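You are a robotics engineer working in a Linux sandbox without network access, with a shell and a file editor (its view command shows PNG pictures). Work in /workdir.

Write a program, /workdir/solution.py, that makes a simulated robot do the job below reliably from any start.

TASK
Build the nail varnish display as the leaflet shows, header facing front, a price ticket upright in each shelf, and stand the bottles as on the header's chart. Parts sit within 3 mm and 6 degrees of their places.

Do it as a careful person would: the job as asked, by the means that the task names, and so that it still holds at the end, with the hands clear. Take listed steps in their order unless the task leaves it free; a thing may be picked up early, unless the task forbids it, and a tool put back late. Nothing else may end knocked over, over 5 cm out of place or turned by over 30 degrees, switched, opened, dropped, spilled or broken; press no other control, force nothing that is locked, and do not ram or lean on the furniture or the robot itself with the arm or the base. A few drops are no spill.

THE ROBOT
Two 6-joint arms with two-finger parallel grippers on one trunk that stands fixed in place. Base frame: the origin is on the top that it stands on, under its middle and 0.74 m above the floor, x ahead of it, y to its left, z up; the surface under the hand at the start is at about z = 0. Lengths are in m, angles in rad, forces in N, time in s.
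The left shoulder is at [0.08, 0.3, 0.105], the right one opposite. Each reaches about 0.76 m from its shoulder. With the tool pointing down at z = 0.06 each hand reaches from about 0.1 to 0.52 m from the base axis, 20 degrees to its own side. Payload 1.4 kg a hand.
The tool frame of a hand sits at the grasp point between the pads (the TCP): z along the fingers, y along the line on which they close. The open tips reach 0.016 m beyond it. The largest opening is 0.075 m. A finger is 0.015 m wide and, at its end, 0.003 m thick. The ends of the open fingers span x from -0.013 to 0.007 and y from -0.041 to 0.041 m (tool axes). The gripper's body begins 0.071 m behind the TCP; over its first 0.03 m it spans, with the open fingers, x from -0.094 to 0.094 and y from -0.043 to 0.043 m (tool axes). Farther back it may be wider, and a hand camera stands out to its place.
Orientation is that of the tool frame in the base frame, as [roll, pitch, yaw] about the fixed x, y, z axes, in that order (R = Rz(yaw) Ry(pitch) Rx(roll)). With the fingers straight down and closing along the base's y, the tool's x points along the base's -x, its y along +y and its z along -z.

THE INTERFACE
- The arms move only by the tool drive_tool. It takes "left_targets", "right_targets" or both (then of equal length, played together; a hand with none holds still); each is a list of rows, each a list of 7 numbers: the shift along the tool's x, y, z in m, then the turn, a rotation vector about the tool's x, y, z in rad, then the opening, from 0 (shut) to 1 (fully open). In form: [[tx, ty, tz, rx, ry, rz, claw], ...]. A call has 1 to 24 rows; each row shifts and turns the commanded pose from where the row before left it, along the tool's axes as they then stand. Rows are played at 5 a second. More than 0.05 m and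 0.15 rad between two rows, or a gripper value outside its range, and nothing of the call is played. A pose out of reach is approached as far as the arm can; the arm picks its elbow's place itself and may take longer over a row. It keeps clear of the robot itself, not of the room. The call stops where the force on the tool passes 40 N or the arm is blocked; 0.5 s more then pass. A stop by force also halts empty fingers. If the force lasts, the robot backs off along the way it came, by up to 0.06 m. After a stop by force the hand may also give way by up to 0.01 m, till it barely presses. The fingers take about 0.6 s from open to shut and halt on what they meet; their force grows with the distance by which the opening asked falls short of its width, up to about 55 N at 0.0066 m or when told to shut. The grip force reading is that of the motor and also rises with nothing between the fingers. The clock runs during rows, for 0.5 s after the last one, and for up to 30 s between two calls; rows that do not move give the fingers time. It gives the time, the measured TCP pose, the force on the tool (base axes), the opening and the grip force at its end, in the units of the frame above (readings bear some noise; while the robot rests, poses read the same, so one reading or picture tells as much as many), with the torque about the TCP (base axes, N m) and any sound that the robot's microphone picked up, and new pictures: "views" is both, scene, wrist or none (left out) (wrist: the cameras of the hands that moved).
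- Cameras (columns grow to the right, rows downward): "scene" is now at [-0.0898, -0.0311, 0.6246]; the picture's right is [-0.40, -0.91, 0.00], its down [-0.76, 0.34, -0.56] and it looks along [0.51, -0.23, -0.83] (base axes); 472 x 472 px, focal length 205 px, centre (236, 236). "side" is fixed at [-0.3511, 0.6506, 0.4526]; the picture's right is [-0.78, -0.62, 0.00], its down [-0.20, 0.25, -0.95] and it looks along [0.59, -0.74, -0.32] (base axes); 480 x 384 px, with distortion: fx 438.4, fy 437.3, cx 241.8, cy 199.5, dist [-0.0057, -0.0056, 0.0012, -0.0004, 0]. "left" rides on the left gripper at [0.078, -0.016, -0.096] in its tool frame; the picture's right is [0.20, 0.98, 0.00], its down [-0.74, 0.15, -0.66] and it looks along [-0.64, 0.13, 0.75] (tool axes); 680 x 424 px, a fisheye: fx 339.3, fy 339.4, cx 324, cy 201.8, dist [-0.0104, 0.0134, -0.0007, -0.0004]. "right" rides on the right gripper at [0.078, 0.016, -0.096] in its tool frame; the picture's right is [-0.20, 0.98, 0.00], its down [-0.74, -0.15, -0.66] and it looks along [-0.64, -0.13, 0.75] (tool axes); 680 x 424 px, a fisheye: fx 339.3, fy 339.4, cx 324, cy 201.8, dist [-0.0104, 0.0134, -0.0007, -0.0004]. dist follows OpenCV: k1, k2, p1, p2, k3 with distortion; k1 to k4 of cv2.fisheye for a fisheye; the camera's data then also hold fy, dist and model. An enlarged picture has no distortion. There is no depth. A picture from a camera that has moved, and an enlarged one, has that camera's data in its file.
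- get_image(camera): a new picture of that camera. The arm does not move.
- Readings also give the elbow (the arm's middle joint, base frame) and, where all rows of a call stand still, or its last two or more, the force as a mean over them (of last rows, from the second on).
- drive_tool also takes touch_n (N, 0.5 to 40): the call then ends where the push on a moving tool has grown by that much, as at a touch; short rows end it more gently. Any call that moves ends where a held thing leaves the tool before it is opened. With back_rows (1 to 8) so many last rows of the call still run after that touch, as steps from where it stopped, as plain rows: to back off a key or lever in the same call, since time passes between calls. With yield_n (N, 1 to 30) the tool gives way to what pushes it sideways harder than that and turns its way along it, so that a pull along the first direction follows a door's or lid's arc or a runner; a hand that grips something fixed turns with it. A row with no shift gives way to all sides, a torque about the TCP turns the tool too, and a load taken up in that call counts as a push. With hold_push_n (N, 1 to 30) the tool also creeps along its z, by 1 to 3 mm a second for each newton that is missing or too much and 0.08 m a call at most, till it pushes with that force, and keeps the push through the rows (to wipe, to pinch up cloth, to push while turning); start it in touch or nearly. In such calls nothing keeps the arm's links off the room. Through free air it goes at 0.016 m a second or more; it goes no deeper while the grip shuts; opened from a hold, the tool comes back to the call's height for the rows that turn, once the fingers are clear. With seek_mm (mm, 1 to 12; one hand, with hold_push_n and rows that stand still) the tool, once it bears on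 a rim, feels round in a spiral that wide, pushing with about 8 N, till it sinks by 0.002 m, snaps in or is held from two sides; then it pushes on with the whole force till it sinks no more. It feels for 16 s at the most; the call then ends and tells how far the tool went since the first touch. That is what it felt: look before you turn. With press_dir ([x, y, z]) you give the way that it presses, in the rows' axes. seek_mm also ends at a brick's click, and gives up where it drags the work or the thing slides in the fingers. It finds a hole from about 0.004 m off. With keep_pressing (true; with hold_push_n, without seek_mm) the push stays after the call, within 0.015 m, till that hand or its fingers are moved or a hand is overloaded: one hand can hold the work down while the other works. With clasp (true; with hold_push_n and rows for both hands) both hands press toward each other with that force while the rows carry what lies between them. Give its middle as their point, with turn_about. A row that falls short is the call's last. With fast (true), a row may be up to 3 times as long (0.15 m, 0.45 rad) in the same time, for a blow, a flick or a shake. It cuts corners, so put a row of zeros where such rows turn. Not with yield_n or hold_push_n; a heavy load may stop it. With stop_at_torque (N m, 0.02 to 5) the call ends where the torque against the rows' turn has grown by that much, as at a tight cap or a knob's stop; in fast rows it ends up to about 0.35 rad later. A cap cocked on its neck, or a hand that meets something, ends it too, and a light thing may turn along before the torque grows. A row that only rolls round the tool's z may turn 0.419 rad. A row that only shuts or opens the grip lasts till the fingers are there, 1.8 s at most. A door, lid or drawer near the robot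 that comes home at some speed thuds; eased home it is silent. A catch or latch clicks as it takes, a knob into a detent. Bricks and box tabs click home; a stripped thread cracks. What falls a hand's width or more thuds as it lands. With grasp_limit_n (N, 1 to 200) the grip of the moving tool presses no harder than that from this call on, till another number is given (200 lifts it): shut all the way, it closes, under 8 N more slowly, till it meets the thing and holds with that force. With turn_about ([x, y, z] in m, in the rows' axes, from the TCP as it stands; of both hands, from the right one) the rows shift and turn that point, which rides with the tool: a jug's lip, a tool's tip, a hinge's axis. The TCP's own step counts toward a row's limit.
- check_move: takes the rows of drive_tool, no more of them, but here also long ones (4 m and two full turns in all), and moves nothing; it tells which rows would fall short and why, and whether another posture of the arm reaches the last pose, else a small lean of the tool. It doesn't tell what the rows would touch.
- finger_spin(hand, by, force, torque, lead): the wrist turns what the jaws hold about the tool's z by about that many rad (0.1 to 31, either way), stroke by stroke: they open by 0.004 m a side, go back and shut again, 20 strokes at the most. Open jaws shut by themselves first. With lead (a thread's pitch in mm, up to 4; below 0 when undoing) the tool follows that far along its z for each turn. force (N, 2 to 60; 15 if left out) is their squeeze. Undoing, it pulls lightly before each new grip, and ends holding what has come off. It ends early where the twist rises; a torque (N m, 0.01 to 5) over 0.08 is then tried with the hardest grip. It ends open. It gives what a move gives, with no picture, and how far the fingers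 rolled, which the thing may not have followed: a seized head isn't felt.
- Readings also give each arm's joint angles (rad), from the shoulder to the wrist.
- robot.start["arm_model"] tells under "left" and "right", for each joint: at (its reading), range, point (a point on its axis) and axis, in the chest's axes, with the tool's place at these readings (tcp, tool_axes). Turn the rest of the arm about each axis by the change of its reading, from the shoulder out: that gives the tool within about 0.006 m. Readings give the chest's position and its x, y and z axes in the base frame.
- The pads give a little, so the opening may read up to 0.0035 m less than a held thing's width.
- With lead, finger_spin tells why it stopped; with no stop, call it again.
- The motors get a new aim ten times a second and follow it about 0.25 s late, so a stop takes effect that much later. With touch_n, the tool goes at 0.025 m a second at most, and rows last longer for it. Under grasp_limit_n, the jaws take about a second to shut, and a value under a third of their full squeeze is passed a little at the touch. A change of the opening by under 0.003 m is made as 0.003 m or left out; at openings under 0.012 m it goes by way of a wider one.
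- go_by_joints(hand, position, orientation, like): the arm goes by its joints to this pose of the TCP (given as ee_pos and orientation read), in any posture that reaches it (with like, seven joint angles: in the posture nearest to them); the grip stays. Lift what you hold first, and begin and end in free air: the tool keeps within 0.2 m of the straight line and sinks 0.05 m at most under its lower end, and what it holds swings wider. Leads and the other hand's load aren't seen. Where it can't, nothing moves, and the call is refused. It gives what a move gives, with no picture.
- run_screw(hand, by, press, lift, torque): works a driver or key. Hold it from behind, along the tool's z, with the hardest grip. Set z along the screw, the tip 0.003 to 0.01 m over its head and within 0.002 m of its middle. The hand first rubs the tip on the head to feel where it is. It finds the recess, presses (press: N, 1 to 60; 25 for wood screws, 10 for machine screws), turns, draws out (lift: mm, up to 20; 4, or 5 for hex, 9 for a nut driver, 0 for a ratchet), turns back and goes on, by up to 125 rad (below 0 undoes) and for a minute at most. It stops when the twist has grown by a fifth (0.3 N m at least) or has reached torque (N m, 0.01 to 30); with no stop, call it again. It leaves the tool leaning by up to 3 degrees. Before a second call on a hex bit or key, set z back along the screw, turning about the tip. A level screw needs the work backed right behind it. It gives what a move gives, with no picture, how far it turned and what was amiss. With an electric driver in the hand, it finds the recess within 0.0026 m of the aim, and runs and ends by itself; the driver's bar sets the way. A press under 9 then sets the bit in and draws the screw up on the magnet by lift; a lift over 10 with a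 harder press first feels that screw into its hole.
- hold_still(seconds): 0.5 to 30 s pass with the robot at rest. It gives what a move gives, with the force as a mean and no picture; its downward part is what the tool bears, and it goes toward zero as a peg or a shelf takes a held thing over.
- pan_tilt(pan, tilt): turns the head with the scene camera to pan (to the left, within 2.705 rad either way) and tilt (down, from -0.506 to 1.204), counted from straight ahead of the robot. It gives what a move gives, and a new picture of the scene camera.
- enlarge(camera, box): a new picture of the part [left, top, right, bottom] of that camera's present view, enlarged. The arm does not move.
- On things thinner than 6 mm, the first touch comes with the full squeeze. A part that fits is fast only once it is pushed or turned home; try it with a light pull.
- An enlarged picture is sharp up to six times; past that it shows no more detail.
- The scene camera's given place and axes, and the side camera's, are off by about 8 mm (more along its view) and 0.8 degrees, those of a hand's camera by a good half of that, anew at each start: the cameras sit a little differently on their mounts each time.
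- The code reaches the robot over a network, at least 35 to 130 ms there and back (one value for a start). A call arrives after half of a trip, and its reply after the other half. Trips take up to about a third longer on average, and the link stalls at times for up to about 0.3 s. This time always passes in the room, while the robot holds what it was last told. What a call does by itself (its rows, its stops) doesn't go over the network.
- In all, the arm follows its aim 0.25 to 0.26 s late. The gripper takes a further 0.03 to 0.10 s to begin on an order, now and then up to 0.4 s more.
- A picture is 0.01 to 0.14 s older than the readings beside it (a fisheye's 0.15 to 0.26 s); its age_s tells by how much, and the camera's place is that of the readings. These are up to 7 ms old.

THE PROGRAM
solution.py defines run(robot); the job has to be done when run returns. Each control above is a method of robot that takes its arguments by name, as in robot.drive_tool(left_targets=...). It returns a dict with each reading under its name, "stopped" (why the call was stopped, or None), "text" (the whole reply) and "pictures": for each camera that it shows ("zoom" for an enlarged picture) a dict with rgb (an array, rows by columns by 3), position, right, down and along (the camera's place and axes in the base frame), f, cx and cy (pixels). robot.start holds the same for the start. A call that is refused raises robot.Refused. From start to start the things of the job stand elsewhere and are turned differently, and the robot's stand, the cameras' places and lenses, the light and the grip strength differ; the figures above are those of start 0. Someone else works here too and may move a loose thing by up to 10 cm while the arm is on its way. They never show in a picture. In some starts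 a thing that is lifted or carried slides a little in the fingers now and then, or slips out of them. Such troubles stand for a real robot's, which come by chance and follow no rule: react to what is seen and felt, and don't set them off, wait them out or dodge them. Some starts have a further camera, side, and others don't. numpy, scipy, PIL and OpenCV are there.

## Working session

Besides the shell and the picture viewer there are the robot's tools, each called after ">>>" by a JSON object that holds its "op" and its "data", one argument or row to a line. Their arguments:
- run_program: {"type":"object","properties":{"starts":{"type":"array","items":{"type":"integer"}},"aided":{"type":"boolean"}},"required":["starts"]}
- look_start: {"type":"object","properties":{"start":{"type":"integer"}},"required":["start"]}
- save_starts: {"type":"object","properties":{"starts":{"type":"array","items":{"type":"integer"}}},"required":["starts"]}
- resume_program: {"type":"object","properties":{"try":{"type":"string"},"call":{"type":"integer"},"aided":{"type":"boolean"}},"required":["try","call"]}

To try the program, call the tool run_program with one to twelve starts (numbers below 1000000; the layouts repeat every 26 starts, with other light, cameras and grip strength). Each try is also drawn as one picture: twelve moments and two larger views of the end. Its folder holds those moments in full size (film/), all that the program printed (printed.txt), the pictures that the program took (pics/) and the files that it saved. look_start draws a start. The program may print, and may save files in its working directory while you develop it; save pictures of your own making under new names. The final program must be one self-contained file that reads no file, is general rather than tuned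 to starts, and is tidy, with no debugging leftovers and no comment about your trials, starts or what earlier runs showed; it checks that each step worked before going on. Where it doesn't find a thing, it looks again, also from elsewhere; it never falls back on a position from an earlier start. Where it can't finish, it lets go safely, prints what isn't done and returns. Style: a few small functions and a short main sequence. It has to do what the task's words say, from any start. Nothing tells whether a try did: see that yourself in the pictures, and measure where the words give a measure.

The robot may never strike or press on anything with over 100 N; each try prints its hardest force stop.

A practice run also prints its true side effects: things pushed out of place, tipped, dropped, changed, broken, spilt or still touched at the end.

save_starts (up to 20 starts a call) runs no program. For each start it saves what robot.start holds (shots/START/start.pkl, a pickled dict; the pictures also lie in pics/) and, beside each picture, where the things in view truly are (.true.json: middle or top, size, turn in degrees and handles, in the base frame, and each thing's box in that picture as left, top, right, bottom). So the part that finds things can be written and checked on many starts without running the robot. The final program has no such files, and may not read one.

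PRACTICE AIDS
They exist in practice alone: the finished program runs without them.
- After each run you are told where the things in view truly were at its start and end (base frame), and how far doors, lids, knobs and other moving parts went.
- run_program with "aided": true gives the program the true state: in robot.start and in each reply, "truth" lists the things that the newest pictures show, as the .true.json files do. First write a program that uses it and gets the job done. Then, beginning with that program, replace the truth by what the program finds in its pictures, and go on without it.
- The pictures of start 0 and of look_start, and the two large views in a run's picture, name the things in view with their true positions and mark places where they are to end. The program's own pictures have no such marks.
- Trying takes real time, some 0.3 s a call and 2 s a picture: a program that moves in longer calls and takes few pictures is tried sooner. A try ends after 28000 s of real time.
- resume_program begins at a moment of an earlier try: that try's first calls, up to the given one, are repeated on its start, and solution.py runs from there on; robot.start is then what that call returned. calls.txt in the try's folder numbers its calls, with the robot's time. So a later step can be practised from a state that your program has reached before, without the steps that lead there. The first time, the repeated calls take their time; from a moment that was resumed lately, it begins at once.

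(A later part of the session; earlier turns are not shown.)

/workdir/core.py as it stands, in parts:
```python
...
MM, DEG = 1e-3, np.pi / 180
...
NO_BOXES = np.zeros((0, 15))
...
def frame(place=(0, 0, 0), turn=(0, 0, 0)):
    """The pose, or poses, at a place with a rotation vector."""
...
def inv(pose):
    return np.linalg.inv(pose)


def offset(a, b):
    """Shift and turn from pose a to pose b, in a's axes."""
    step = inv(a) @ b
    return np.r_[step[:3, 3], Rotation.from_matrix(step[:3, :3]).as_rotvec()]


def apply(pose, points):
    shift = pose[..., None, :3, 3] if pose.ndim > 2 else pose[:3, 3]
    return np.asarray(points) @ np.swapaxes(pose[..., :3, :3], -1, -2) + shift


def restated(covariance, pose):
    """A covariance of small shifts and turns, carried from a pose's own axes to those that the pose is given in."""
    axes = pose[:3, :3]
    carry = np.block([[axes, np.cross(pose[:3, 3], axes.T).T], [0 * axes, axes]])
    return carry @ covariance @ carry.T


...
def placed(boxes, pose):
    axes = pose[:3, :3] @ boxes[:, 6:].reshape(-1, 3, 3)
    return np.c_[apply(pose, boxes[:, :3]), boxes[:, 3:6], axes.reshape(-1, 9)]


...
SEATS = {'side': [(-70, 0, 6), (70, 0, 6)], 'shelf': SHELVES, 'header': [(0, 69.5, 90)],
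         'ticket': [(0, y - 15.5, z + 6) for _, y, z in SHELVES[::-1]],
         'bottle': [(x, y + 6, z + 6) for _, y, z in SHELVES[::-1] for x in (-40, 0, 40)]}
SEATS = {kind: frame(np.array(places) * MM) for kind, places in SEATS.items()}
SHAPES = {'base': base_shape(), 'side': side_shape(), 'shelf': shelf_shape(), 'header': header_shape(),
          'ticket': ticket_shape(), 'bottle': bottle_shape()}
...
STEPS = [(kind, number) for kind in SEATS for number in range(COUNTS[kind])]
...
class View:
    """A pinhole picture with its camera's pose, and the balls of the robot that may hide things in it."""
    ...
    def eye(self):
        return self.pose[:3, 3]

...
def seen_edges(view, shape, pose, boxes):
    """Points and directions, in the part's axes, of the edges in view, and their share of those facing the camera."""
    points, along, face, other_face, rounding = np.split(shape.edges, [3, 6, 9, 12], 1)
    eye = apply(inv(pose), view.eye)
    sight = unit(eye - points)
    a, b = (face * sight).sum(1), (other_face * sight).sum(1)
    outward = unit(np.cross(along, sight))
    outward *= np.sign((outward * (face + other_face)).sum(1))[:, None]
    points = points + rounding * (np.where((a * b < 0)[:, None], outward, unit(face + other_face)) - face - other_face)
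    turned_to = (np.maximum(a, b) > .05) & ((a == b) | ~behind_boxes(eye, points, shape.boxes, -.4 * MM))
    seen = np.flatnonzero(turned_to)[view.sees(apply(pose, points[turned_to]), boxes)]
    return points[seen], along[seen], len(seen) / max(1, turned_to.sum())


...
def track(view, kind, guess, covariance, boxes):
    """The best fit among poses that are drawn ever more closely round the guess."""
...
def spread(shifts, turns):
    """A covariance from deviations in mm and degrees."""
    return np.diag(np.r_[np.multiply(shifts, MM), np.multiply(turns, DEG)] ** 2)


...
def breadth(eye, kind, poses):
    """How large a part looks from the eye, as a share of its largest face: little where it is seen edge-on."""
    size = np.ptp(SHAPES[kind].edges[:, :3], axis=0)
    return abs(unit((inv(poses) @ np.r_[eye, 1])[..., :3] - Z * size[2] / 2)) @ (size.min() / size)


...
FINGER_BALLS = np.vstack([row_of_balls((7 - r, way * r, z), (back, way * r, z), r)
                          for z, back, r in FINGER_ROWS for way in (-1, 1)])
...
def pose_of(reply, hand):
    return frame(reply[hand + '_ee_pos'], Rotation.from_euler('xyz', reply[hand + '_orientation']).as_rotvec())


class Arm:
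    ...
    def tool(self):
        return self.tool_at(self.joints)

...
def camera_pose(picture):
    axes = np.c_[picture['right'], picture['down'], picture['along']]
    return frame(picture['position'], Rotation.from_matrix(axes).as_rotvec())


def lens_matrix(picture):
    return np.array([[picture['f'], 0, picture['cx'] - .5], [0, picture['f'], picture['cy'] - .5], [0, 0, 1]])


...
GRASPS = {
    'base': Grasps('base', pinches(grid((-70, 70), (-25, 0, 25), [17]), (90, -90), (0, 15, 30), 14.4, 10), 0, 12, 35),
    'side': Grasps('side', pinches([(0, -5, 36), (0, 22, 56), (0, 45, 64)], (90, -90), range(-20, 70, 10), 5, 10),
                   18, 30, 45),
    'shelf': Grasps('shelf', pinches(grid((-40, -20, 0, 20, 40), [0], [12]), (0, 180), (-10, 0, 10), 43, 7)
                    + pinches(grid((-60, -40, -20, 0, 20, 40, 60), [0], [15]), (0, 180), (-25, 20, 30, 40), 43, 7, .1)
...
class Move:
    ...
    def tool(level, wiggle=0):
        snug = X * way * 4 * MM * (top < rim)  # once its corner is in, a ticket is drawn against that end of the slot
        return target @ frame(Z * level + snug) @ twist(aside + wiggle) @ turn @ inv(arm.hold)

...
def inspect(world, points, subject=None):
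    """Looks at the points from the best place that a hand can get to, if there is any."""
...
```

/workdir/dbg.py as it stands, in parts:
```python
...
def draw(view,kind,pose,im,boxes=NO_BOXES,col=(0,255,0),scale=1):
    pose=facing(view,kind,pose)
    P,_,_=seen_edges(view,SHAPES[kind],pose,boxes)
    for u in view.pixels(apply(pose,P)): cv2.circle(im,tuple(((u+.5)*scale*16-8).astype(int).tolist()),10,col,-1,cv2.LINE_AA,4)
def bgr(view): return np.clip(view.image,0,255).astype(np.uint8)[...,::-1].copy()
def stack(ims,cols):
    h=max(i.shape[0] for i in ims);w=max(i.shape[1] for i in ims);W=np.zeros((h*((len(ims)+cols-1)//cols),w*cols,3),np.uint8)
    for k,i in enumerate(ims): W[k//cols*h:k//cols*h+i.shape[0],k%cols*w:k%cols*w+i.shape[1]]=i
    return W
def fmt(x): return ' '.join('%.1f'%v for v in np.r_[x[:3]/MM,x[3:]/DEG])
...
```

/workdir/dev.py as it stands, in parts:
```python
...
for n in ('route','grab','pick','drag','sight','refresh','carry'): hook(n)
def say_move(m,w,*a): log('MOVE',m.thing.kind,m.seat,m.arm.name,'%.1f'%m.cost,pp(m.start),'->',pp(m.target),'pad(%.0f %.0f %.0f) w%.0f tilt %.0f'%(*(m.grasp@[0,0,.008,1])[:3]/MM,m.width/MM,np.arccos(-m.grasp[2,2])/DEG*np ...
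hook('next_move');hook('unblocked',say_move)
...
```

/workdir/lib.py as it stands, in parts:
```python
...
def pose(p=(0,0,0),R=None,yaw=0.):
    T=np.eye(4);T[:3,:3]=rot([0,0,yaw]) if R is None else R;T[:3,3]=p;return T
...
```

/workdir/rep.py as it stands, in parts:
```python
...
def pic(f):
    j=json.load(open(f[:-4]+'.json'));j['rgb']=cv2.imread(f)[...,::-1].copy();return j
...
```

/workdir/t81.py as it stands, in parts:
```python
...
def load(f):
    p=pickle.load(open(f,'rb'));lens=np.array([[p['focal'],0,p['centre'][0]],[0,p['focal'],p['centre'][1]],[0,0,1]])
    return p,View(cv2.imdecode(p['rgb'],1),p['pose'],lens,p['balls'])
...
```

View /workdir/pics/a.png

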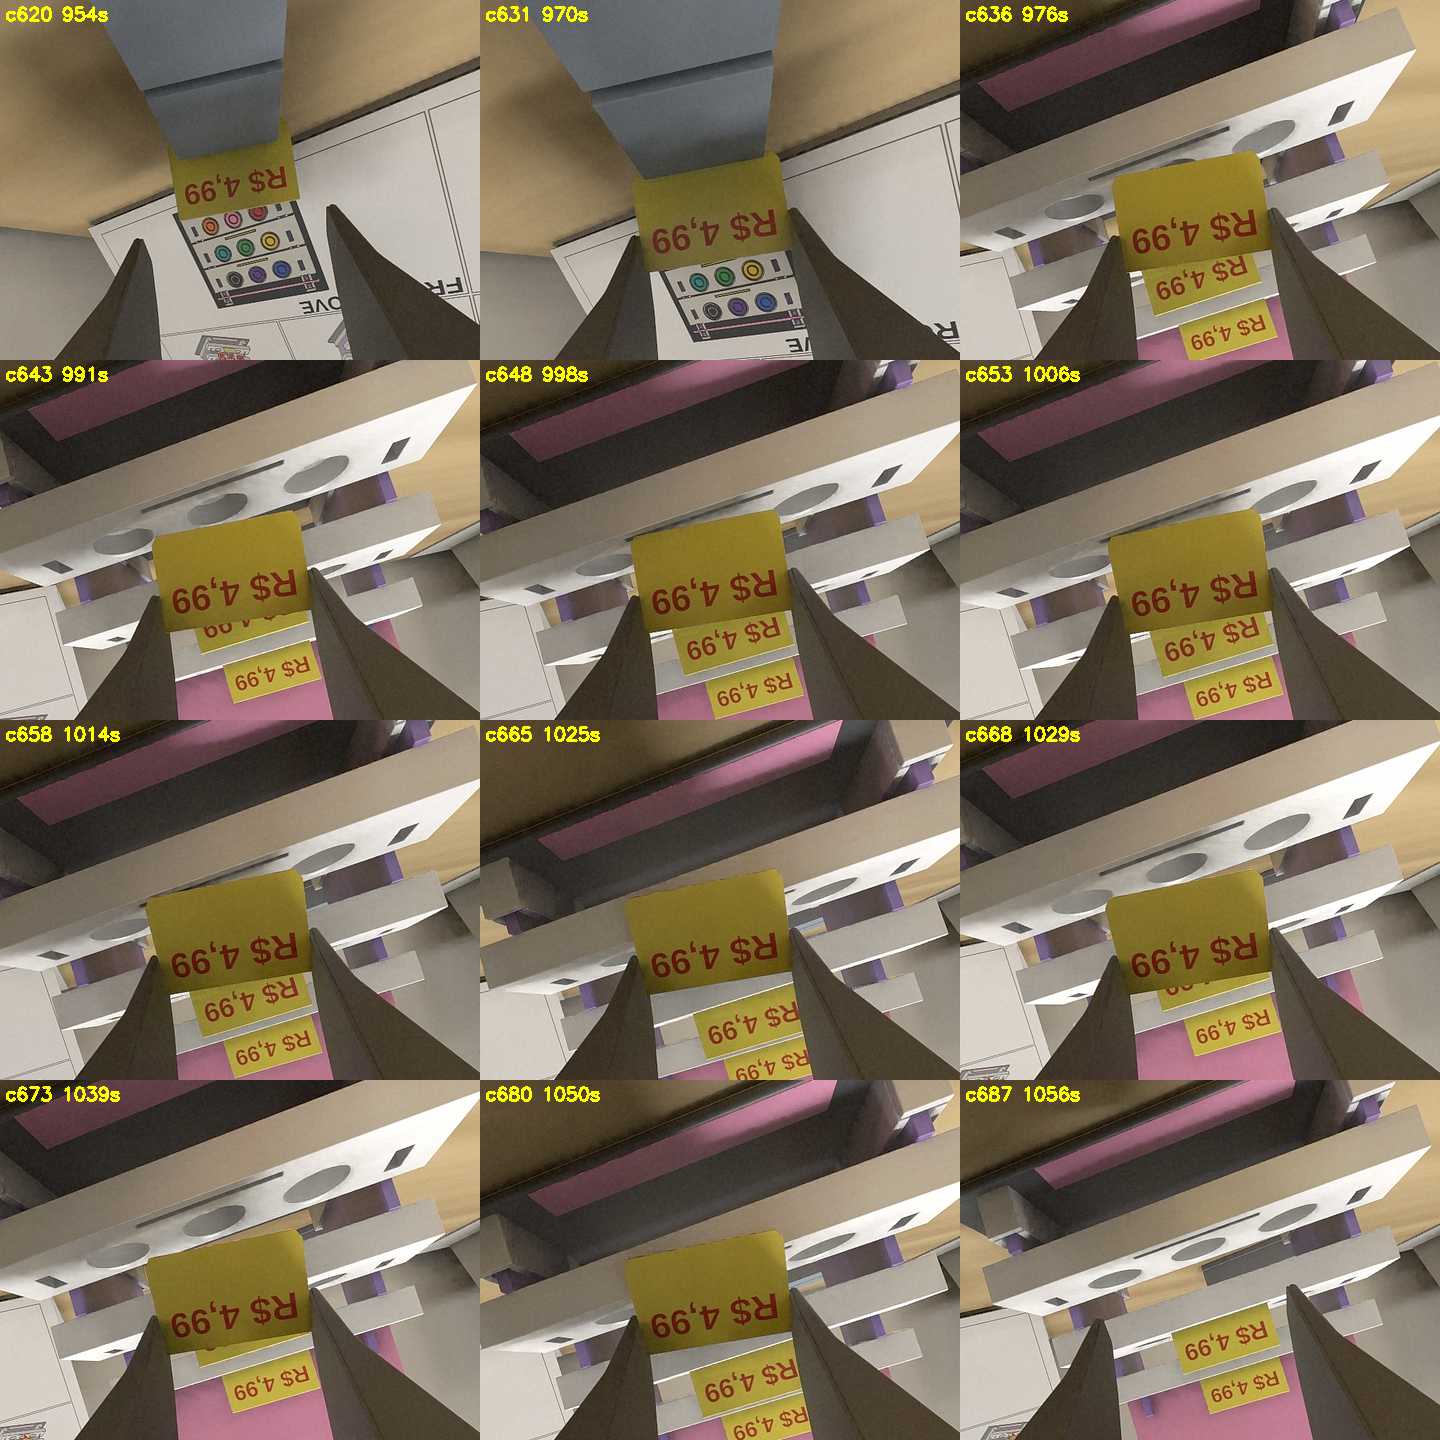

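```bash
cd /workdir && cat > t96.py <<'E'
from rep import *
d='runs/061_start586'
C=[l.split() for l in open(d+'/calls.txt')];E=[c for c in C if c[3] in('enlarge','get_image')]
F=sorted([f for f in glob.glob(d+'/pics/*.png') if '/000_' not in f],key=lambda f:int(f.split('/')[-1].split('_')[0]))
M={int(e[0]):f for e,f in zip(E,F)}
base0=frame([.407,-.287,0],Z*-65*DEG)
def view(n):
    p=pic(M[n]);return View(p['rgb'],camera_pose(p),lens_matrix(p),np.array([[0,0,-1,.001]]))
built=lambda b: [(k,b@SEATS[k][n]) for k,n in STEPS[:8]]
start=pickle.load(open('shots/14/start.pkl','rb'))
mount=inv(pose_of(start,'right'))@camera_pose(pic(d+'/pics/000_right.png'))
w0=pickle.load(open('runs/053_start526/w125.pkl','rb'));z=pic(sorted(glob.glob('runs/053_start526/pics/*_zoom.png'))[-1])
MR=inv(w0.arms[1].reading)@camera_pose(z)
arm=w0.arms[1]
if __name__=='__main__':
  ims=[];hold=None;sh=None
  for n in (636,643,648,653,658,665,668,673,680):
    v=view(n);tool=v.pose@inv(MR)
    c=apply(tool,FINGER_BALLS[:,:3])+np.sign(FINGER_BALLS[:,1:2])*.0245*tool[:3,1];v.balls=np.c_[c,FINGER_BALLS[:,3]]
    g=base0@SEATS['shelf'][0]
    s=max((track(v,'shelf',g if sh is None else sh,spread((k,k,k),(k/4,k/4,k/4)),NO_BOXES) for k in ((12,12,12,20,20) if sh is None else (3,5))),key=lambda f:f.quality);sh=s.pose
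    seat=sh@inv(SEATS['shelf'][0])@SEATS['ticket'][2]
    G=GRASPS['ticket'];gs=[g@np.eye(4) for g,wd in zip(G.tools,G.widths) if wd>.01]
    g=min([frame(turn=Z*y)@g for g in gs for y in (0,np.pi)],key=lambda g:np.linalg.norm(offset(seat@g,tool)[3:]))
    out=[]
    for lean in (-24,-16,-8,0,8,16,24):
        guess=tool@inv(g)@frame(Z*.026,X*lean*DEG)@frame(-Z*.026)
        f=track(v,'ticket',guess,restated(spread((3,1.5,3),(1,2,1)),g),NO_BOXES);out.append(f)
    b=max(out,key=lambda f:f.quality)
    print(n,'shelf %.2f'%s.quality,' '.join('%.0f:%.2f'%(offset(tool@inv(g),f.pose)[3]/DEG,f.quality) for f in out),'| hold',fmt(offset(tool@inv(g),b.pose)),'| seat',fmt(offset(seat,b.pose)))
    im=bgr(v);draw(v,'shelf',sh,im,NO_BOXES);draw(v,'ticket',b.pose,im,NO_BOXES,(255,0,0));ims.append(cv2.resize(im[120:360,210:530],(520,390)))
  cv2.imwrite('pics/a.png',stack(ims,3))
E
python3 t96.py
```

```text
636 shelf 0.67 -24:0.54 -16:0.52 -8:0.51 -2:0.51 4:0.44 16:0.23 24:0.24 | hold -0.6 -7.8 -1.9 -24.0 0.2 -0.1 | seat 0.5 -6.2 17.4 -23.8 9.6 2.1
643 shelf 0.76 -24:0.34 -16:0.31 -8:0.34 -1:0.37 4:0.30 16:0.28 21:0.28 | hold -1.7 -3.3 -3.2 -1.4 0.1 0.1 | seat 6.0 -0.1 23.0 0.5 8.3 0.6
648 shelf 0.59 -24:0.55 -16:0.48 -8:0.49 -2:0.54 4:0.46 16:0.26 24:0.25 | hold -0.9 -8.3 -1.6 -23.9 -0.1 0.2 | seat 6.5 -3.3 12.7 -20.3 7.4 2.2
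653 shelf 0.58 -24:0.53 -16:0.50 -9:0.54 -2:0.52 7:0.29 16:0.24 24:0.28 | hold -0.5 -5.8 -2.6 -8.6 -0.4 0.2 | seat 5.3 2.7 11.0 -4.1 8.2 1.5
658 shelf 0.57 -24:0.51 -16:0.49 -9:0.51 -2:0.54 7:0.31 16:0.25 24:0.30 | hold -1.3 -5.9 -2.2 -2.1 -0.3 0.2 | seat 3.9 1.5 10.7 3.2 8.5 0.9
665 shelf 0.43 -24:0.48 -16:0.40 -8:0.52 -2:0.50 7:0.30 15:0.22 24:0.27 | hold -0.5 -5.7 -2.4 -8.4 -0.4 0.2 | seat 10.6 -5.5 -1.8 -3.9 8.4 0.5
668 shelf 0.75 -24:0.45 -16:0.42 -9:0.44 -2:0.47 7:0.25 14:0.27 24:0.22 | hold -1.6 -5.7 -2.2 -2.1 -0.2 0.2 | seat 5.9 -1.7 22.5 2.8 8.3 0.0
673 shelf 0.77 -24:0.52 -16:0.49 -8:0.41 -2:0.48 4:0.34 15:0.23 24:0.25 | hold -0.9 -9.9 -0.8 -24.0 -0.2 0.0 | seat 6.8 -3.0 25.0 -18.6 8.1 1.6
680 shelf 0.43 -24:0.47 -16:0.45 -8:0.39 -2:0.42 7:0.31 16:0.25 24:0.27 | hold -0.4 -9.9 -0.8 -24.1 -0.2 0.0 | seat 9.6 -7.1 0.1 -18.6 8.7 1.3
```

View /workdir/pics/a.png

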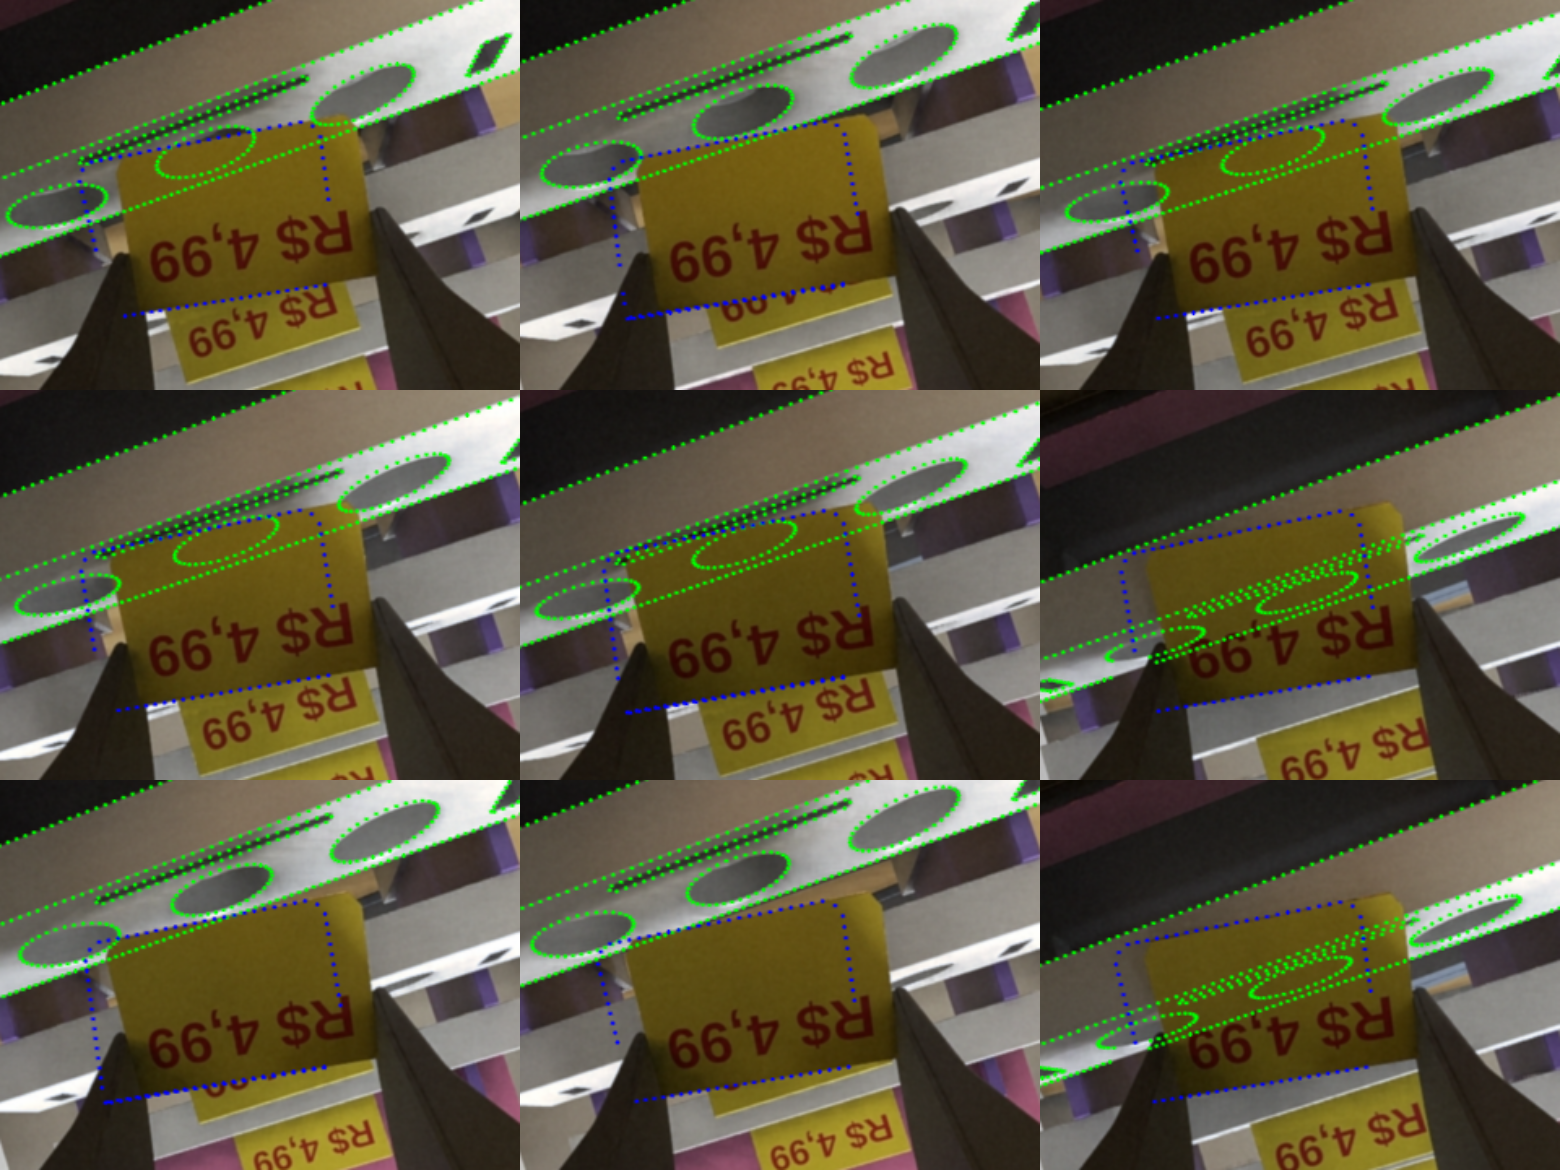

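```bash
cd /workdir && cat > t97.py <<'E'
from t96 import *
ims=[];sh=None;G=GRASPS['ticket'];gs=[g for g,wd in zip(G.tools,G.widths) if wd>.01]
print(fmt(offset(np.eye(4),MR)), json.load(open(d+'/pics/000_right.json')).keys())
for n in (636,643,648,653,658,665,668,673,680):
    v=view(n);tool=frame(v.pose[:3,:3]@inv(MR)[:3,:3]@[0,.007,0])@v.pose@inv(MR)
    c=apply(tool,FINGER_BALLS[:,:3])+np.sign(FINGER_BALLS[:,1:2])*.0245*tool[:3,1];v.balls=np.c_[c,FINGER_BALLS[:,3]]
    g=base0@SEATS['shelf'][0]
    s=max((track(v,'shelf',g if sh is None else sh,spread((k,k,k),(k/4,k/4,k/4)),NO_BOXES) for k in ((12,12,12,20,20) if sh is None else (3,5))),key=lambda f:f.quality);sh=s.pose
    seat=sh@inv(SEATS['shelf'][0])@SEATS['ticket'][2]
    g=min([frame(turn=Z*y)@g for g in gs for y in (0,np.pi)],key=lambda g:np.linalg.norm(offset(seat@g,tool)[3:]))
    out=[]
    for lean in (-24,-16,-8,0,8,16,24):
        guess=tool@inv(g)@frame(Z*.026,X*lean*DEG)@frame(-Z*.026)
        f=track(v,'ticket',guess,restated(spread((3,2,3),(1,2,1)),g),NO_BOXES);out.append(f)
    b=max(out,key=lambda f:f.quality)
    print(n,'shelf %.2f'%s.quality,' '.join('%.0f:%.2f(%.1f)'%(offset(tool@inv(g),f.pose)[3]/DEG,f.quality,offset(tool@inv(g),f.pose)[1]/MM) for f in out),'| hold',fmt(offset(tool@inv(g),b.pose)),'| seat',fmt(offset(seat,b.pose)))
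    im=bgr(v);draw(v,'ticket',b.pose,im,NO_BOXES,(255,0,0));ims.append(cv2.resize(im[120:360,210:530],(520,390)))
print('tilt',np.arccos(-g[2,2])/DEG,'eye in ticket',apply(inv(b.pose),v.eye)/MM, 'breadth',breadth(v.eye,'ticket',b.pose))
cv2.imwrite('pics/a.png',stack(ims,3))
E
python3 t97.py; for f in runs/04[6-9]*/log.txt runs/05*/log.txt; do grep -H "MOVE ticket" $f | grep w50 | sed 's/log.txt:.*MOVE//' | cut -c1-150; done
```

```text
78.9 15.7 -96.4 -29.4 -36.4 96.8 dict_keys(['position', 'right', 'down', 'along', 'f', 'cx', 'cy', 'fy', 'dist', 'model', 'age_s'])
636 shelf 0.67 -24:0.73(-7.4) -16:0.66(-4.7) -7:0.70(-3.6) -2:0.71(-3.3) 3:0.55(-4.2) 15:0.32(5.7) 24:0.31(8.7) | hold -1.1 -7.4 -1.9 -23.8 0.1 -0.1 | seat -6.9 -5.9 18.6 -23.6 9.5 2.0
643 shelf 0.76 -24:0.69(-7.6) -16:0.63(-5.0) -8:0.64(-3.8) -2:0.62(-3.4) 4:0.48(-4.2) 16:0.35(6.1) 21:0.37(5.1) | hold -0.9 -7.6 -1.8 -24.0 0.1 0.0 | seat 0.1 -4.5 25.1 -22.1 8.2 2.1
648 shelf 0.59 -24:0.79(-8.5) -16:0.73(-6.0) -8:0.76(-4.8) -2:0.75(-4.4) 3:0.60(-5.4) 16:0.34(6.0) 24:0.33(9.9) | hold -0.9 -8.5 -1.6 -23.9 -0.1 0.1 | seat -0.4 -3.5 13.7 -20.3 7.4 2.1
653 shelf 0.58 -24:0.80(-10.8) -17:0.68(-8.1) -8:0.73(-6.4) -2:0.73(-6.4) 3:0.62(-7.4) 16:0.31(5.9) 24:0.33(11.2) | hold -0.8 -10.8 -0.8 -24.4 -0.4 0.1 | seat -1.6 -2.5 13.4 -19.9 7.9 2.5
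658 shelf 0.57 -26:0.70(-12.6) -16:0.70(-7.0) -9:0.65(-5.9) -2:0.67(-6.1) 3:0.58(-7.1) 16:0.32(7.1) 24:0.33(11.1) | hold -1.6 -7.0 -2.1 -16.1 -0.3 0.1 | seat -3.3 0.3 11.8 -10.7 8.3 1.9
665 shelf 0.44 -26:0.67(-12.4) -16:0.64(-7.0) -8:0.63(-5.8) -2:0.67(-6.1) 7:0.41(1.8) 15:0.30(5.4) 24:0.31(9.8) | hold -1.2 -6.1 -2.2 -2.3 -0.3 0.2 | seat 3.0 -5.9 -0.5 2.2 8.4 0.1
668 shelf 0.75 -26:0.63(-12.3) -16:0.63(-6.7) -9:0.63(-5.5) -2:0.60(-5.9) 3:0.52(-7.0) 14:0.30(3.4) 23:0.25(9.7) | hold 0.6 -6.7 -2.1 -16.1 -0.3 -0.0 | seat 1.1 -2.7 23.2 -11.2 8.2 0.9
673 shelf 0.77 -26:0.66(-11.8) -16:0.65(-6.6) -8:0.61(-5.6) -2:0.62(-6.0) 3:0.55(-7.0) 15:0.31(5.4) 24:0.32(9.5) | hold -0.7 -11.8 -0.1 -26.0 -0.2 -0.1 | seat 0.1 -4.9 26.5 -20.6 8.1 1.6
680 shelf 0.45 -24:0.66(-10.0) -16:0.61(-6.5) -8:0.58(-5.3) -2:0.64(-5.5) 4:0.52(-6.5) 15:0.29(4.9) 23:0.31(9.5) | hold -1.5 -10.0 -0.8 -24.3 -0.2 0.0 | seat 1.6 -7.3 1.3 -18.8 8.7 1.3
tilt 42.00000000000001 eye in ticket [  -7.192 -129.233   -1.698] breadth 0.9990899954254888
runs/048_start248/ ticket 2 right 4.0 (476 -677 8 y65) -> (326 -331 36 y-70) pad(0 0 26) w50 tilt 30
runs/048_start248/ ticket 2 right 4.2 (477 -674 7 y65) -> (326 -331 36 y-70) pad(0 0 26) w50 tilt 42
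runs/049_start334/ ticket 2 right 6.5 (485 -695 6 y54) -> (406 -240 36 y-176) pad(0 0 26) w50 tilt 30
runs/049_start334/ ticket 2 right 7.1 (485 -695 7 y54) -> (406 -240 36 y-176) pad(0 0 26) w50 tilt 42
```

View /workdir/pics/a.png

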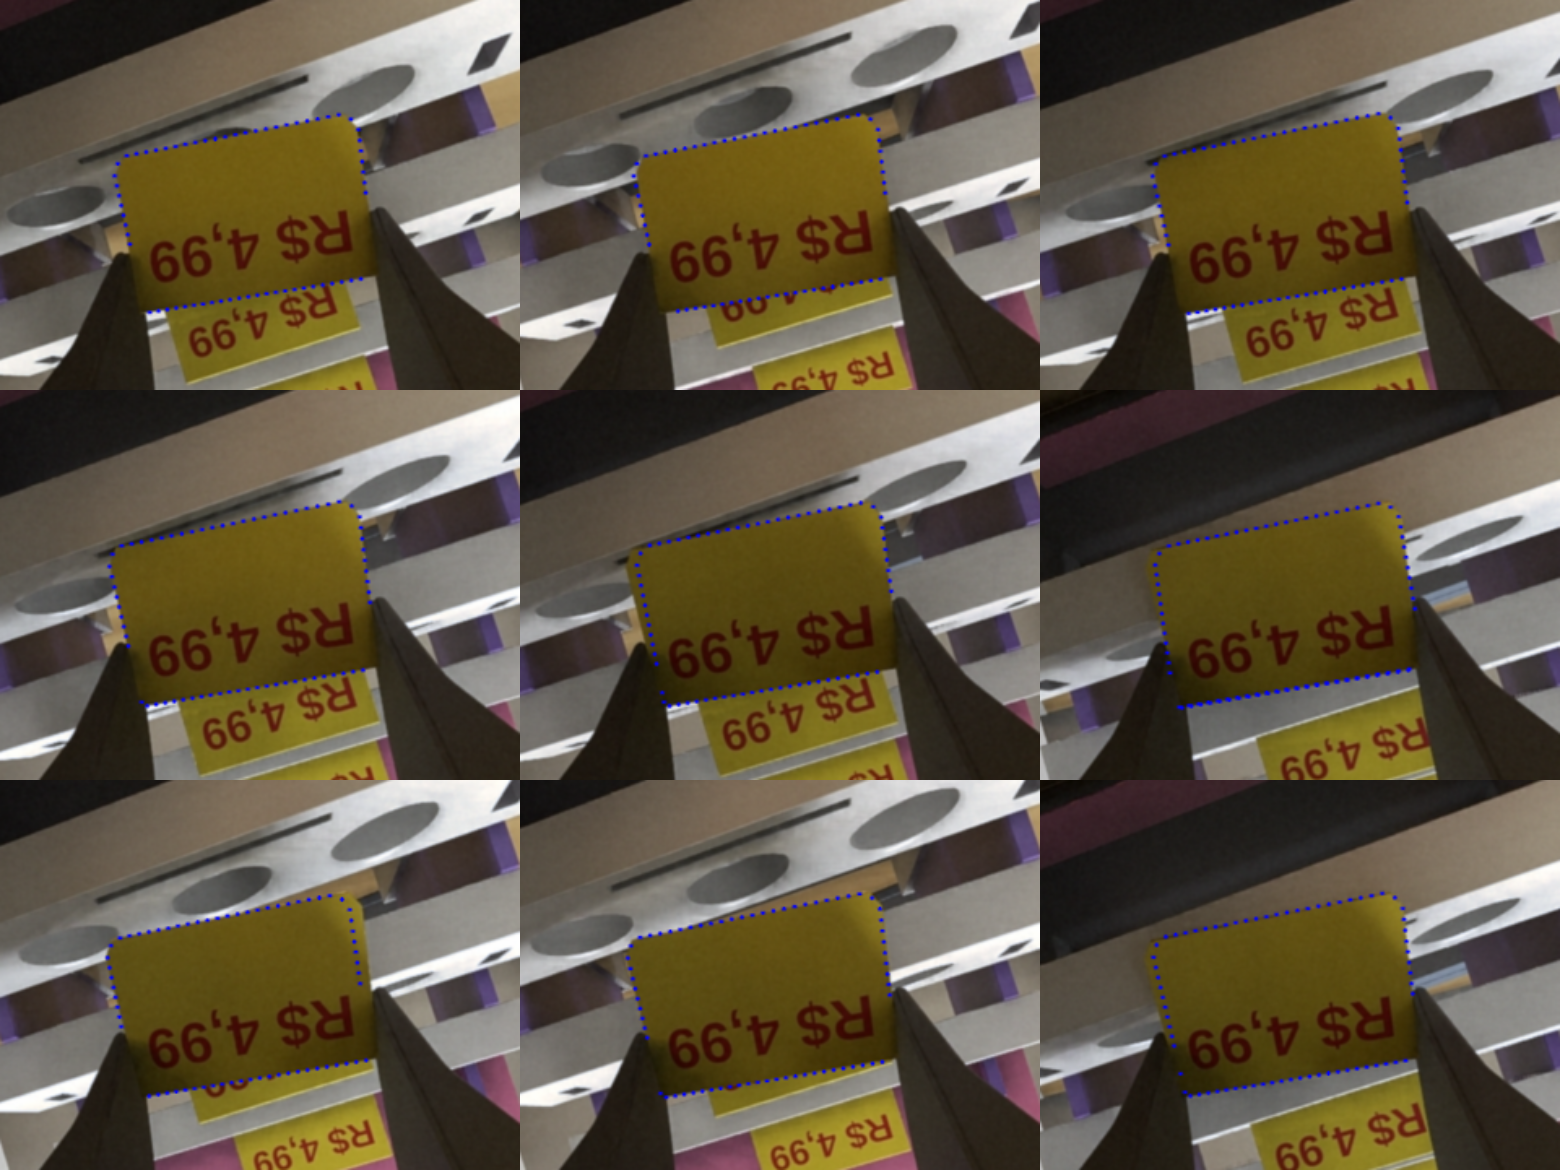

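```bash
cd /workdir && cat > t98.py <<'E'
from t96 import *
import inspect
src=inspect.getsource(core.seen_edges).replace("    seen = np.flat","    turned_to &= (np.minimum(a, b) < .05) | (shape is not SHAPES['ticket'])\n    seen = np.flat")
exec(src,vars(core))
ims=[];sh=None;G=GRASPS['ticket'];gs=[g for g,wd in zip(G.tools,G.widths) if wd>.01]
g=None
for n in (636,643,648,653,658,665,668,673,680,631):
    v=view(n);tool=frame(v.pose[:3,:3]@inv(MR)[:3,:3]@[0,.007,0])@v.pose@inv(MR)
    c=apply(tool,FINGER_BALLS[:,:3])+np.sign(FINGER_BALLS[:,1:2])*.0245*tool[:3,1];v.balls=np.c_[c,FINGER_BALLS[:,3]]
    seat=base0@SEATS['ticket'][2]
    if g is None: g=min([frame(turn=Z*y)@g for g in gs for y in (0,np.pi)],key=lambda g:np.linalg.norm(offset(seat@g,tool)[3:]))
    out=[]
    for lean in (-40,-32,-24,-16,-8,0,8):
        guess=tool@inv(g)@frame(Z*.026,X*lean*DEG)@frame(-Z*.026)
        f=track(v,'ticket',guess,restated(spread((3,2,3),(1,2,1)),g),NO_BOXES);out.append(f)
    ws=[track(v,'ticket',tool@inv(g),restated(spread((3,2,3),(1,15,1)),g),NO_BOXES) for _ in range(4)];b=ws[0]
    print(n,'tilt %.0f'%(np.arccos(-tool[2,2])/DEG),' '.join('%.0f:%.2f(%.1f)'%(offset(tool@inv(g),f.pose)[3]/DEG,f.quality,offset(tool@inv(g),f.pose)[1]/MM) for f in out),'| wide',' '.join('%.0f:%.2f(%.1f)'%(offset(tool@inv(g),f.pose)[3]/DEG,f.quality,offset(tool@inv(g),f.pose)[1]/MM) for f in ws))
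    b=max(out,key=lambda f:f.quality)
    im=bgr(v);draw(v,'ticket',b.pose,im,NO_BOXES,(255,0,0));ims.append(cv2.resize(im[120:360,210:530],(400,300)))
v=view(620);tool=v.pose@inv(MR);print('620 tilt %.0f'%(np.arccos(-tool[2,2])/DEG))
f=max((track(v,'ticket',frame([.488,-.654,.006],Z*-116*DEG)@frame(turn=X*l*DEG),spread((12,12,12),(4,2,3)),placed(SHAPES['ticket'].holder,frame([.488,-.654,.006],Z*-116*DEG))[:0]) for l in (-8,0,8)*3),key=lambda f:f.quality)
print(f.quality,fmt(offset(frame([.488,-.654,.006],Z*-116*DEG),f.pose)));im=bgr(v);draw(v,'ticket',f.pose,im,NO_BOXES,(255,0,0));ims.append(cv2.resize(im[80:320,210:530],(400,300)))
cv2.imwrite('pics/a.png',stack(ims,4))
E
python3 t98.py; for r in 048_start248 049_start334; do awk '/MOVE ticket 2/{p=1} p{print} p&&/placed/{exit}' runs/$r/log.txt | cut -c1-130; done
```

```text
636 tilt 44 -39:0.60(-17.5) -31:0.64(-11.2) -24:0.72(-7.5) -16:0.66(-4.7) -8:0.70(-3.6) -1:0.71(-3.0) 4:0.59(-3.7) | wide -5:0.74(-3.6) -4:0.73(-3.6) -5:0.74(-3.6) -4:0.73(-3.6)
643 tilt 45 -40:0.57(-18.7) -32:0.60(-12.5) -24:0.69(-7.6) -16:0.64(-5.0) -8:0.64(-3.8) -1:0.64(-3.0) 4:0.55(-3.7) | wide -5:0.69(-3.6) -5:0.69(-3.6) -5:0.69(-3.6) -5:0.69(-3.6)
648 tilt 47 -39:0.65(-18.7) -32:0.73(-14.2) -24:0.79(-8.5) -16:0.73(-6.0) -8:0.75(-4.8) -1:0.77(-4.1) 4:0.64(-5.1) | wide -6:0.79(-4.7) -6:0.79(-4.7) -6:0.79(-4.7) -6:0.79(-4.7)
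653 tilt 48 -39:0.69(-20.0) -31:0.72(-13.2) -24:0.78(-10.8) -17:0.68(-8.0) -8:0.71(-6.6) -2:0.71(-6.0) 4:0.65(-7.0) | wide -7:0.71(-6.5) -20:0.79(-9.9) -20:0.79(-10.0) -7:0.71(-6.5)
658 tilt 49 -39:0.68(-20.2) -32:0.78(-14.5) -26:0.70(-12.6) -16:0.70(-7.0) -9:0.67(-5.8) -1:0.64(-5.9) 4:0.62(-6.7) | wide -29:0.79(-14.0) -29:0.77(-14.0) -29:0.80(-14.0) -29:0.80(-14.0)
665 tilt 48 -39:0.64(-20.3) -32:0.75(-14.4) -26:0.67(-12.4) -16:0.65(-7.1) -8:0.62(-5.8) -1:0.59(-5.7) 5:0.58(-6.7) | wide -29:0.75(-13.8) -29:0.73(-13.8) -29:0.75(-13.8) -29:0.75(-13.8)
668 tilt 48 -39:0.65(-19.6) -32:0.73(-14.3) -26:0.62(-12.3) -16:0.64(-6.7) -8:0.60(-5.5) -1:0.60(-5.4) 5:0.55(-6.7) | wide -30:0.72(-13.9) -29:0.72(-13.9) -9:0.61(-5.6) -30:0.72(-13.9)
673 tilt 49 -40:0.65(-20.4) -32:0.75(-14.2) -25:0.68(-12.5) -16:0.66(-6.6) -9:0.62(-5.6) -1:0.58(-5.5) 4:0.57(-6.4) | wide -29:0.77(-13.6) -29:0.76(-13.6) -29:0.77(-13.7) -29:0.76(-13.7)
680 tilt 49 -37:0.68(-16.9) -33:0.75(-15.1) -24:0.67(-10.0) -16:0.63(-6.4) -8:0.59(-5.4) -1:0.59(-5.1) 5:0.55(-6.4) | wide -32:0.76(-15.2) -31:0.75(-15.2) -31:0.77(-15.2) -32:0.77(-15.2)
631 tilt 42 -40:0.56(-12.5) -32:0.43(-9.5) -24:0.45(-8.0) -16:0.47(-5.6) -8:0.51(-4.1) 1:0.55(3.4) 8:0.57(1.0) | wide 2:0.58(-1.7) 6:0.58(2.2) 6:0.59(2.0) 2:0.57(-1.7)
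620 tilt 44
0.24423726496434311 -8.8 12.7 13.0 -7.5 0.2 0.3
1723 1018 c668 MOVE ticket 2 right 1.8 (379 -630 6 y64) -> (326 -331 36 y-70) pad(0 0 26) w2 tilt -30
1729 1027 c675 look 102 right ba:0.51/0.08 ti:0.23/1.00 bo:0.69/0.86 
1729 1027 c675 TROUBLE in grab the ticket is not where it was
1745 1035 c690 survey missing []
1752 1048 c693 look 104 right  
1752 1048 c693 err ba(18,23) si(0,92) si(-3,148) sh(145,-164) sh(43,-215) sh(17,-314) he(-89,-113) ti(78,-67) ti(33,-45) ti(-12,-2
1752 1048 c693 scene error -0.9 -0.9 6.0 -0.3 -0.1 0.0
1753 1048 c693 MOVE ticket 2 right 4.0 (476 -677 8 y65) -> (326 -331 36 y-70) pad(0 0 26) w50 tilt 30
1758 1056 c698 look 105 right ti:0.58/0.82 
1758 1056 c698 TROUBLE in grab the ticket is not where it was
1758 1056 c698 MOVE ticket 2 right 4.2 (477 -674 7 y65) -> (326 -331 36 y-70) pad(0 0 26) w50 tilt 42
1762 1060 c703 look 106 right ti:0.62/0.81 
1776 1082 c718 look 107 right ti*:0.61/0.78 
1776 1082 c718   gap 49.5 hold 1.0 -0.3 2.1 0.3 -0.2 -0.3
1784 1087 c721 look 108 right ba:0.48/0.40 ti*:0.69/0.86 sh0:0.80/0.80 
1799 1103 c728 look 109 right ba:0.50/0.37 ti*:0.60/0.78 sh0:0.79/0.95 
1807 1110 c732    peck goal 2 -0.7 1.4 3.2 -0.2 0.3 0.2 aside [0. 0.] way 1
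1813 1114 c734    peck goal -3 0.5 1.1 -1.1 -0.2 1.0 0.2 aside [0. 0.] way 1
1813 1114 c734   lower -1.1 calls 7
1815 1114 c735 look 110 right ba:0.48/0.41 ti*:0.70/0.53 sh0:0.76/0.75 
1822 1121 c742 look 111 right ba:0.50/0.40 ti2:0.73/0.68 
1822 1121 c742   placed 1.3 0.9 -1.5 -0.3 0.1 -0.0
1186 1141 c691 MOVE ticket 2 right 3.9 (482 -694 8 y55) -> (406 -240 36 y-176) pad(0 0 26) w2 tilt 0
1192 1153 c698 look 108 right ti:0.65/0.83 
1192 1153 c698 TROUBLE in grab the ticket is not where it was
1192 1153 c698 MOVE ticket 2 right 6.5 (485 -695 6 y54) -> (406 -240 36 y-176) pad(0 0 26) w50 tilt 30
1197 1162 c705 look 109 right ti:0.60/0.81 
1197 1162 c705 TROUBLE in grab the ticket is not where it was
1197 1162 c705 MOVE ticket 2 right 7.1 (485 -695 7 y54) -> (406 -240 36 y-176) pad(0 0 26) w50 tilt 42
1200 1167 c710 look 110 right ti:0.64/0.81 
1214 1193 c727 look 111 right ti*:0.74/0.78 
1214 1193 c727   gap 49.1 hold 0.7 -0.2 -0.0 -0.8 0.1 0.0
1224 1204 c732 look 112 right ba:0.51/0.35 ti*:0.65/0.79 sh0:0.79/0.81 
1237 1220 c739 look 113 right ba:0.52/0.35 ti*:0.66/0.82 sh0:0.78/0.87 
1244 1228 c743    peck goal 2 1.2 1.1 8.5 0.3 0.4 0.1 aside [0. 0.] way -1
1246 1228 c744 look 114 right ba:0.51/0.40 ti*:0.73/0.77 sh0:0.78/0.81 
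1246 1228 c744    peck goal 2 1.5 2.4 9.5 0.5 0.6 -0.1 aside [0. 0.] way -1
1254 1236 c748    peck goal 2 -0.8 0.1 9.4 0.2 0.7 -0.1 aside [-0.4 -0.5] way -1
1255 1236 c749 look 115 right ba:0.51/0.40 ti*:0.71/0.75 sh0:0.79/0.77 
1255 1236 c749    peck goal 2 -0.9 -0.6 9.1 -0.2 0.7 -0.2 aside [-0.4 -0.5] way -1
1263 1244 c753    peck goal 2 0.4 0.4 8.5 0.2 0.7 -0.0 aside [-0.1 -0.6] way -1
1265 1244 c754 look 116 right ba:0.51/0.39 ti*:0.67/0.72 sh0:0.79/0.79 
1265 1244 c754    peck goal 2 -0.1 0.1 8.9 -0.1 1.0 -0.1 aside [-0.1 -0.6] way -1
1273 1252 c758    peck goal 2 -0.8 -0.5 5.1 0.1 0.3 0.0 aside [-0.3 -0.7] way -1
1278 1255 c760    peck goal -3 -1.1 0.6 3.5 0.2 -0.4 0.5 aside [-0.3 -0.7] way -1
1279 1255 c761 look 117 right ba:0.52/0.40 ti*:0.68/0.55 sh0:0.80/0.70 
1279 1255 c761    peck goal -3 -0.8 -0.1 3.1 -1.2 -0.2 0.5 aside [-0.3 -0.7] way -1
1301 1270 c769    peck goal 2 3.4 0.3 9.0 0.0 0.1 -0.1 aside [ 0.6 -0.6] way -1
1303 1270 c770 look 118 right ba:0.52/0.40 ti*:0.73/0.78 sh0:0.79/0.78 
1303 1270 c770    peck goal 2 3.8 0.5 9.1 0.9 0.2 0.2 aside [ 0.6 -0.6] way -1
1303 1270 c770   lower 9.1 calls 32
1308 1274 c773 look 119 right ba:0.53/0.34 ti*:0.71/0.83 sh0:0.79/0.89 
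1316 1285 c778 look 120 right ba:0.51/0.35 ti*:0.75/0.78 sh0:0.78/0.84 
1326 1293 c782    peck goal 2 0.5 0.0 9.0 -0.0 0.5 0.2 aside [0. 0.] way -1
1327 1293 c783 look 121 right ba:0.51/0.38 ti*:0.75/0.81 sh0:0.80/0.77 
1327 1293 c783    peck goal 2 0.7 -0.3 9.2 -0.3 0.6 0.2 aside [0. 0.] way -1
1336 1301 c787    peck goal 2 1.1 1.9 9.3 0.1 0.4 0.2 aside [-0.2  0.8] way -1
1337 1301 c788 look 122 right ba:0.51/0.38 ti*:0.69/0.76 sh0:0.78/0.80 
1337 1301 c788    peck goal 2 1.5 1.9 9.6 -0.2 0.3 0.1 aside [-0.2  0.8] way -1
1346 1309 c792    peck goal 2 -0.2 0.1 4.1 0.0 -0.0 0.0 aside [-1.8 -0.1] way -1
1352 1312 c794    peck goal -3 -1.2 0.8 3.9 0.2 -0.3 0.3 aside [-1.8 -0.1] way -1
1353 1312 c795 look 123 right ba:0.51/0.38 ti*:0.69/0.59 sh0:0.80/0.71 
1353 1312 c795    peck goal -3 -0.8 0.1 3.4 -1.2 -0.3 0.3 aside [-1.8 -0.1] way -1
1376 1328 c803    peck goal 2 -0.2 -0.1 9.1 0.1 0.9 -0.0 aside [-0.7  0.2] way -1
1378 1328 c804 look 124 right ba:0.49/0.40 ti*:0.71/0.84 sh0:0.79/0.81 
1378 1328 c804    peck goal 2 -1.8 2.9 9.2 0.8 1.1 -0.6 aside [-0.7  0.2] way -1
1386 1336 c808    peck goal 2 1.2 0.8 3.8 -0.1 -0.0 0.0 aside [0.4 0.3] way -1
1391 1339 c810    peck goal -3 -1.3 0.6 3.1 0.1 -0.1 0.2 aside [0.4 0.3] way -1
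1392 1339 c811 look 125 right ba:0.51/0.40 ti*:0.67/0.61 sh0:0.80/0.71 
1392 1339 c811    peck goal -3 -0.7 -0.3 3.1 -1.4 -0.3 -0.0 aside [0.4 0.3] way -1
1404 1347 c815   lower 2.0 calls 38
1405 1347 c816 look 126 right ba:0.51/0.41 ti*:0.65/0.59 sh0:0.80/0.71 
1413 1354 c823 look 127 right ba:0.53/0.38 ti2:0.75/0.69 
1413 1354 c823   placed -1.9 -0.3 -1.3 0.2 0.0 -0.1
```

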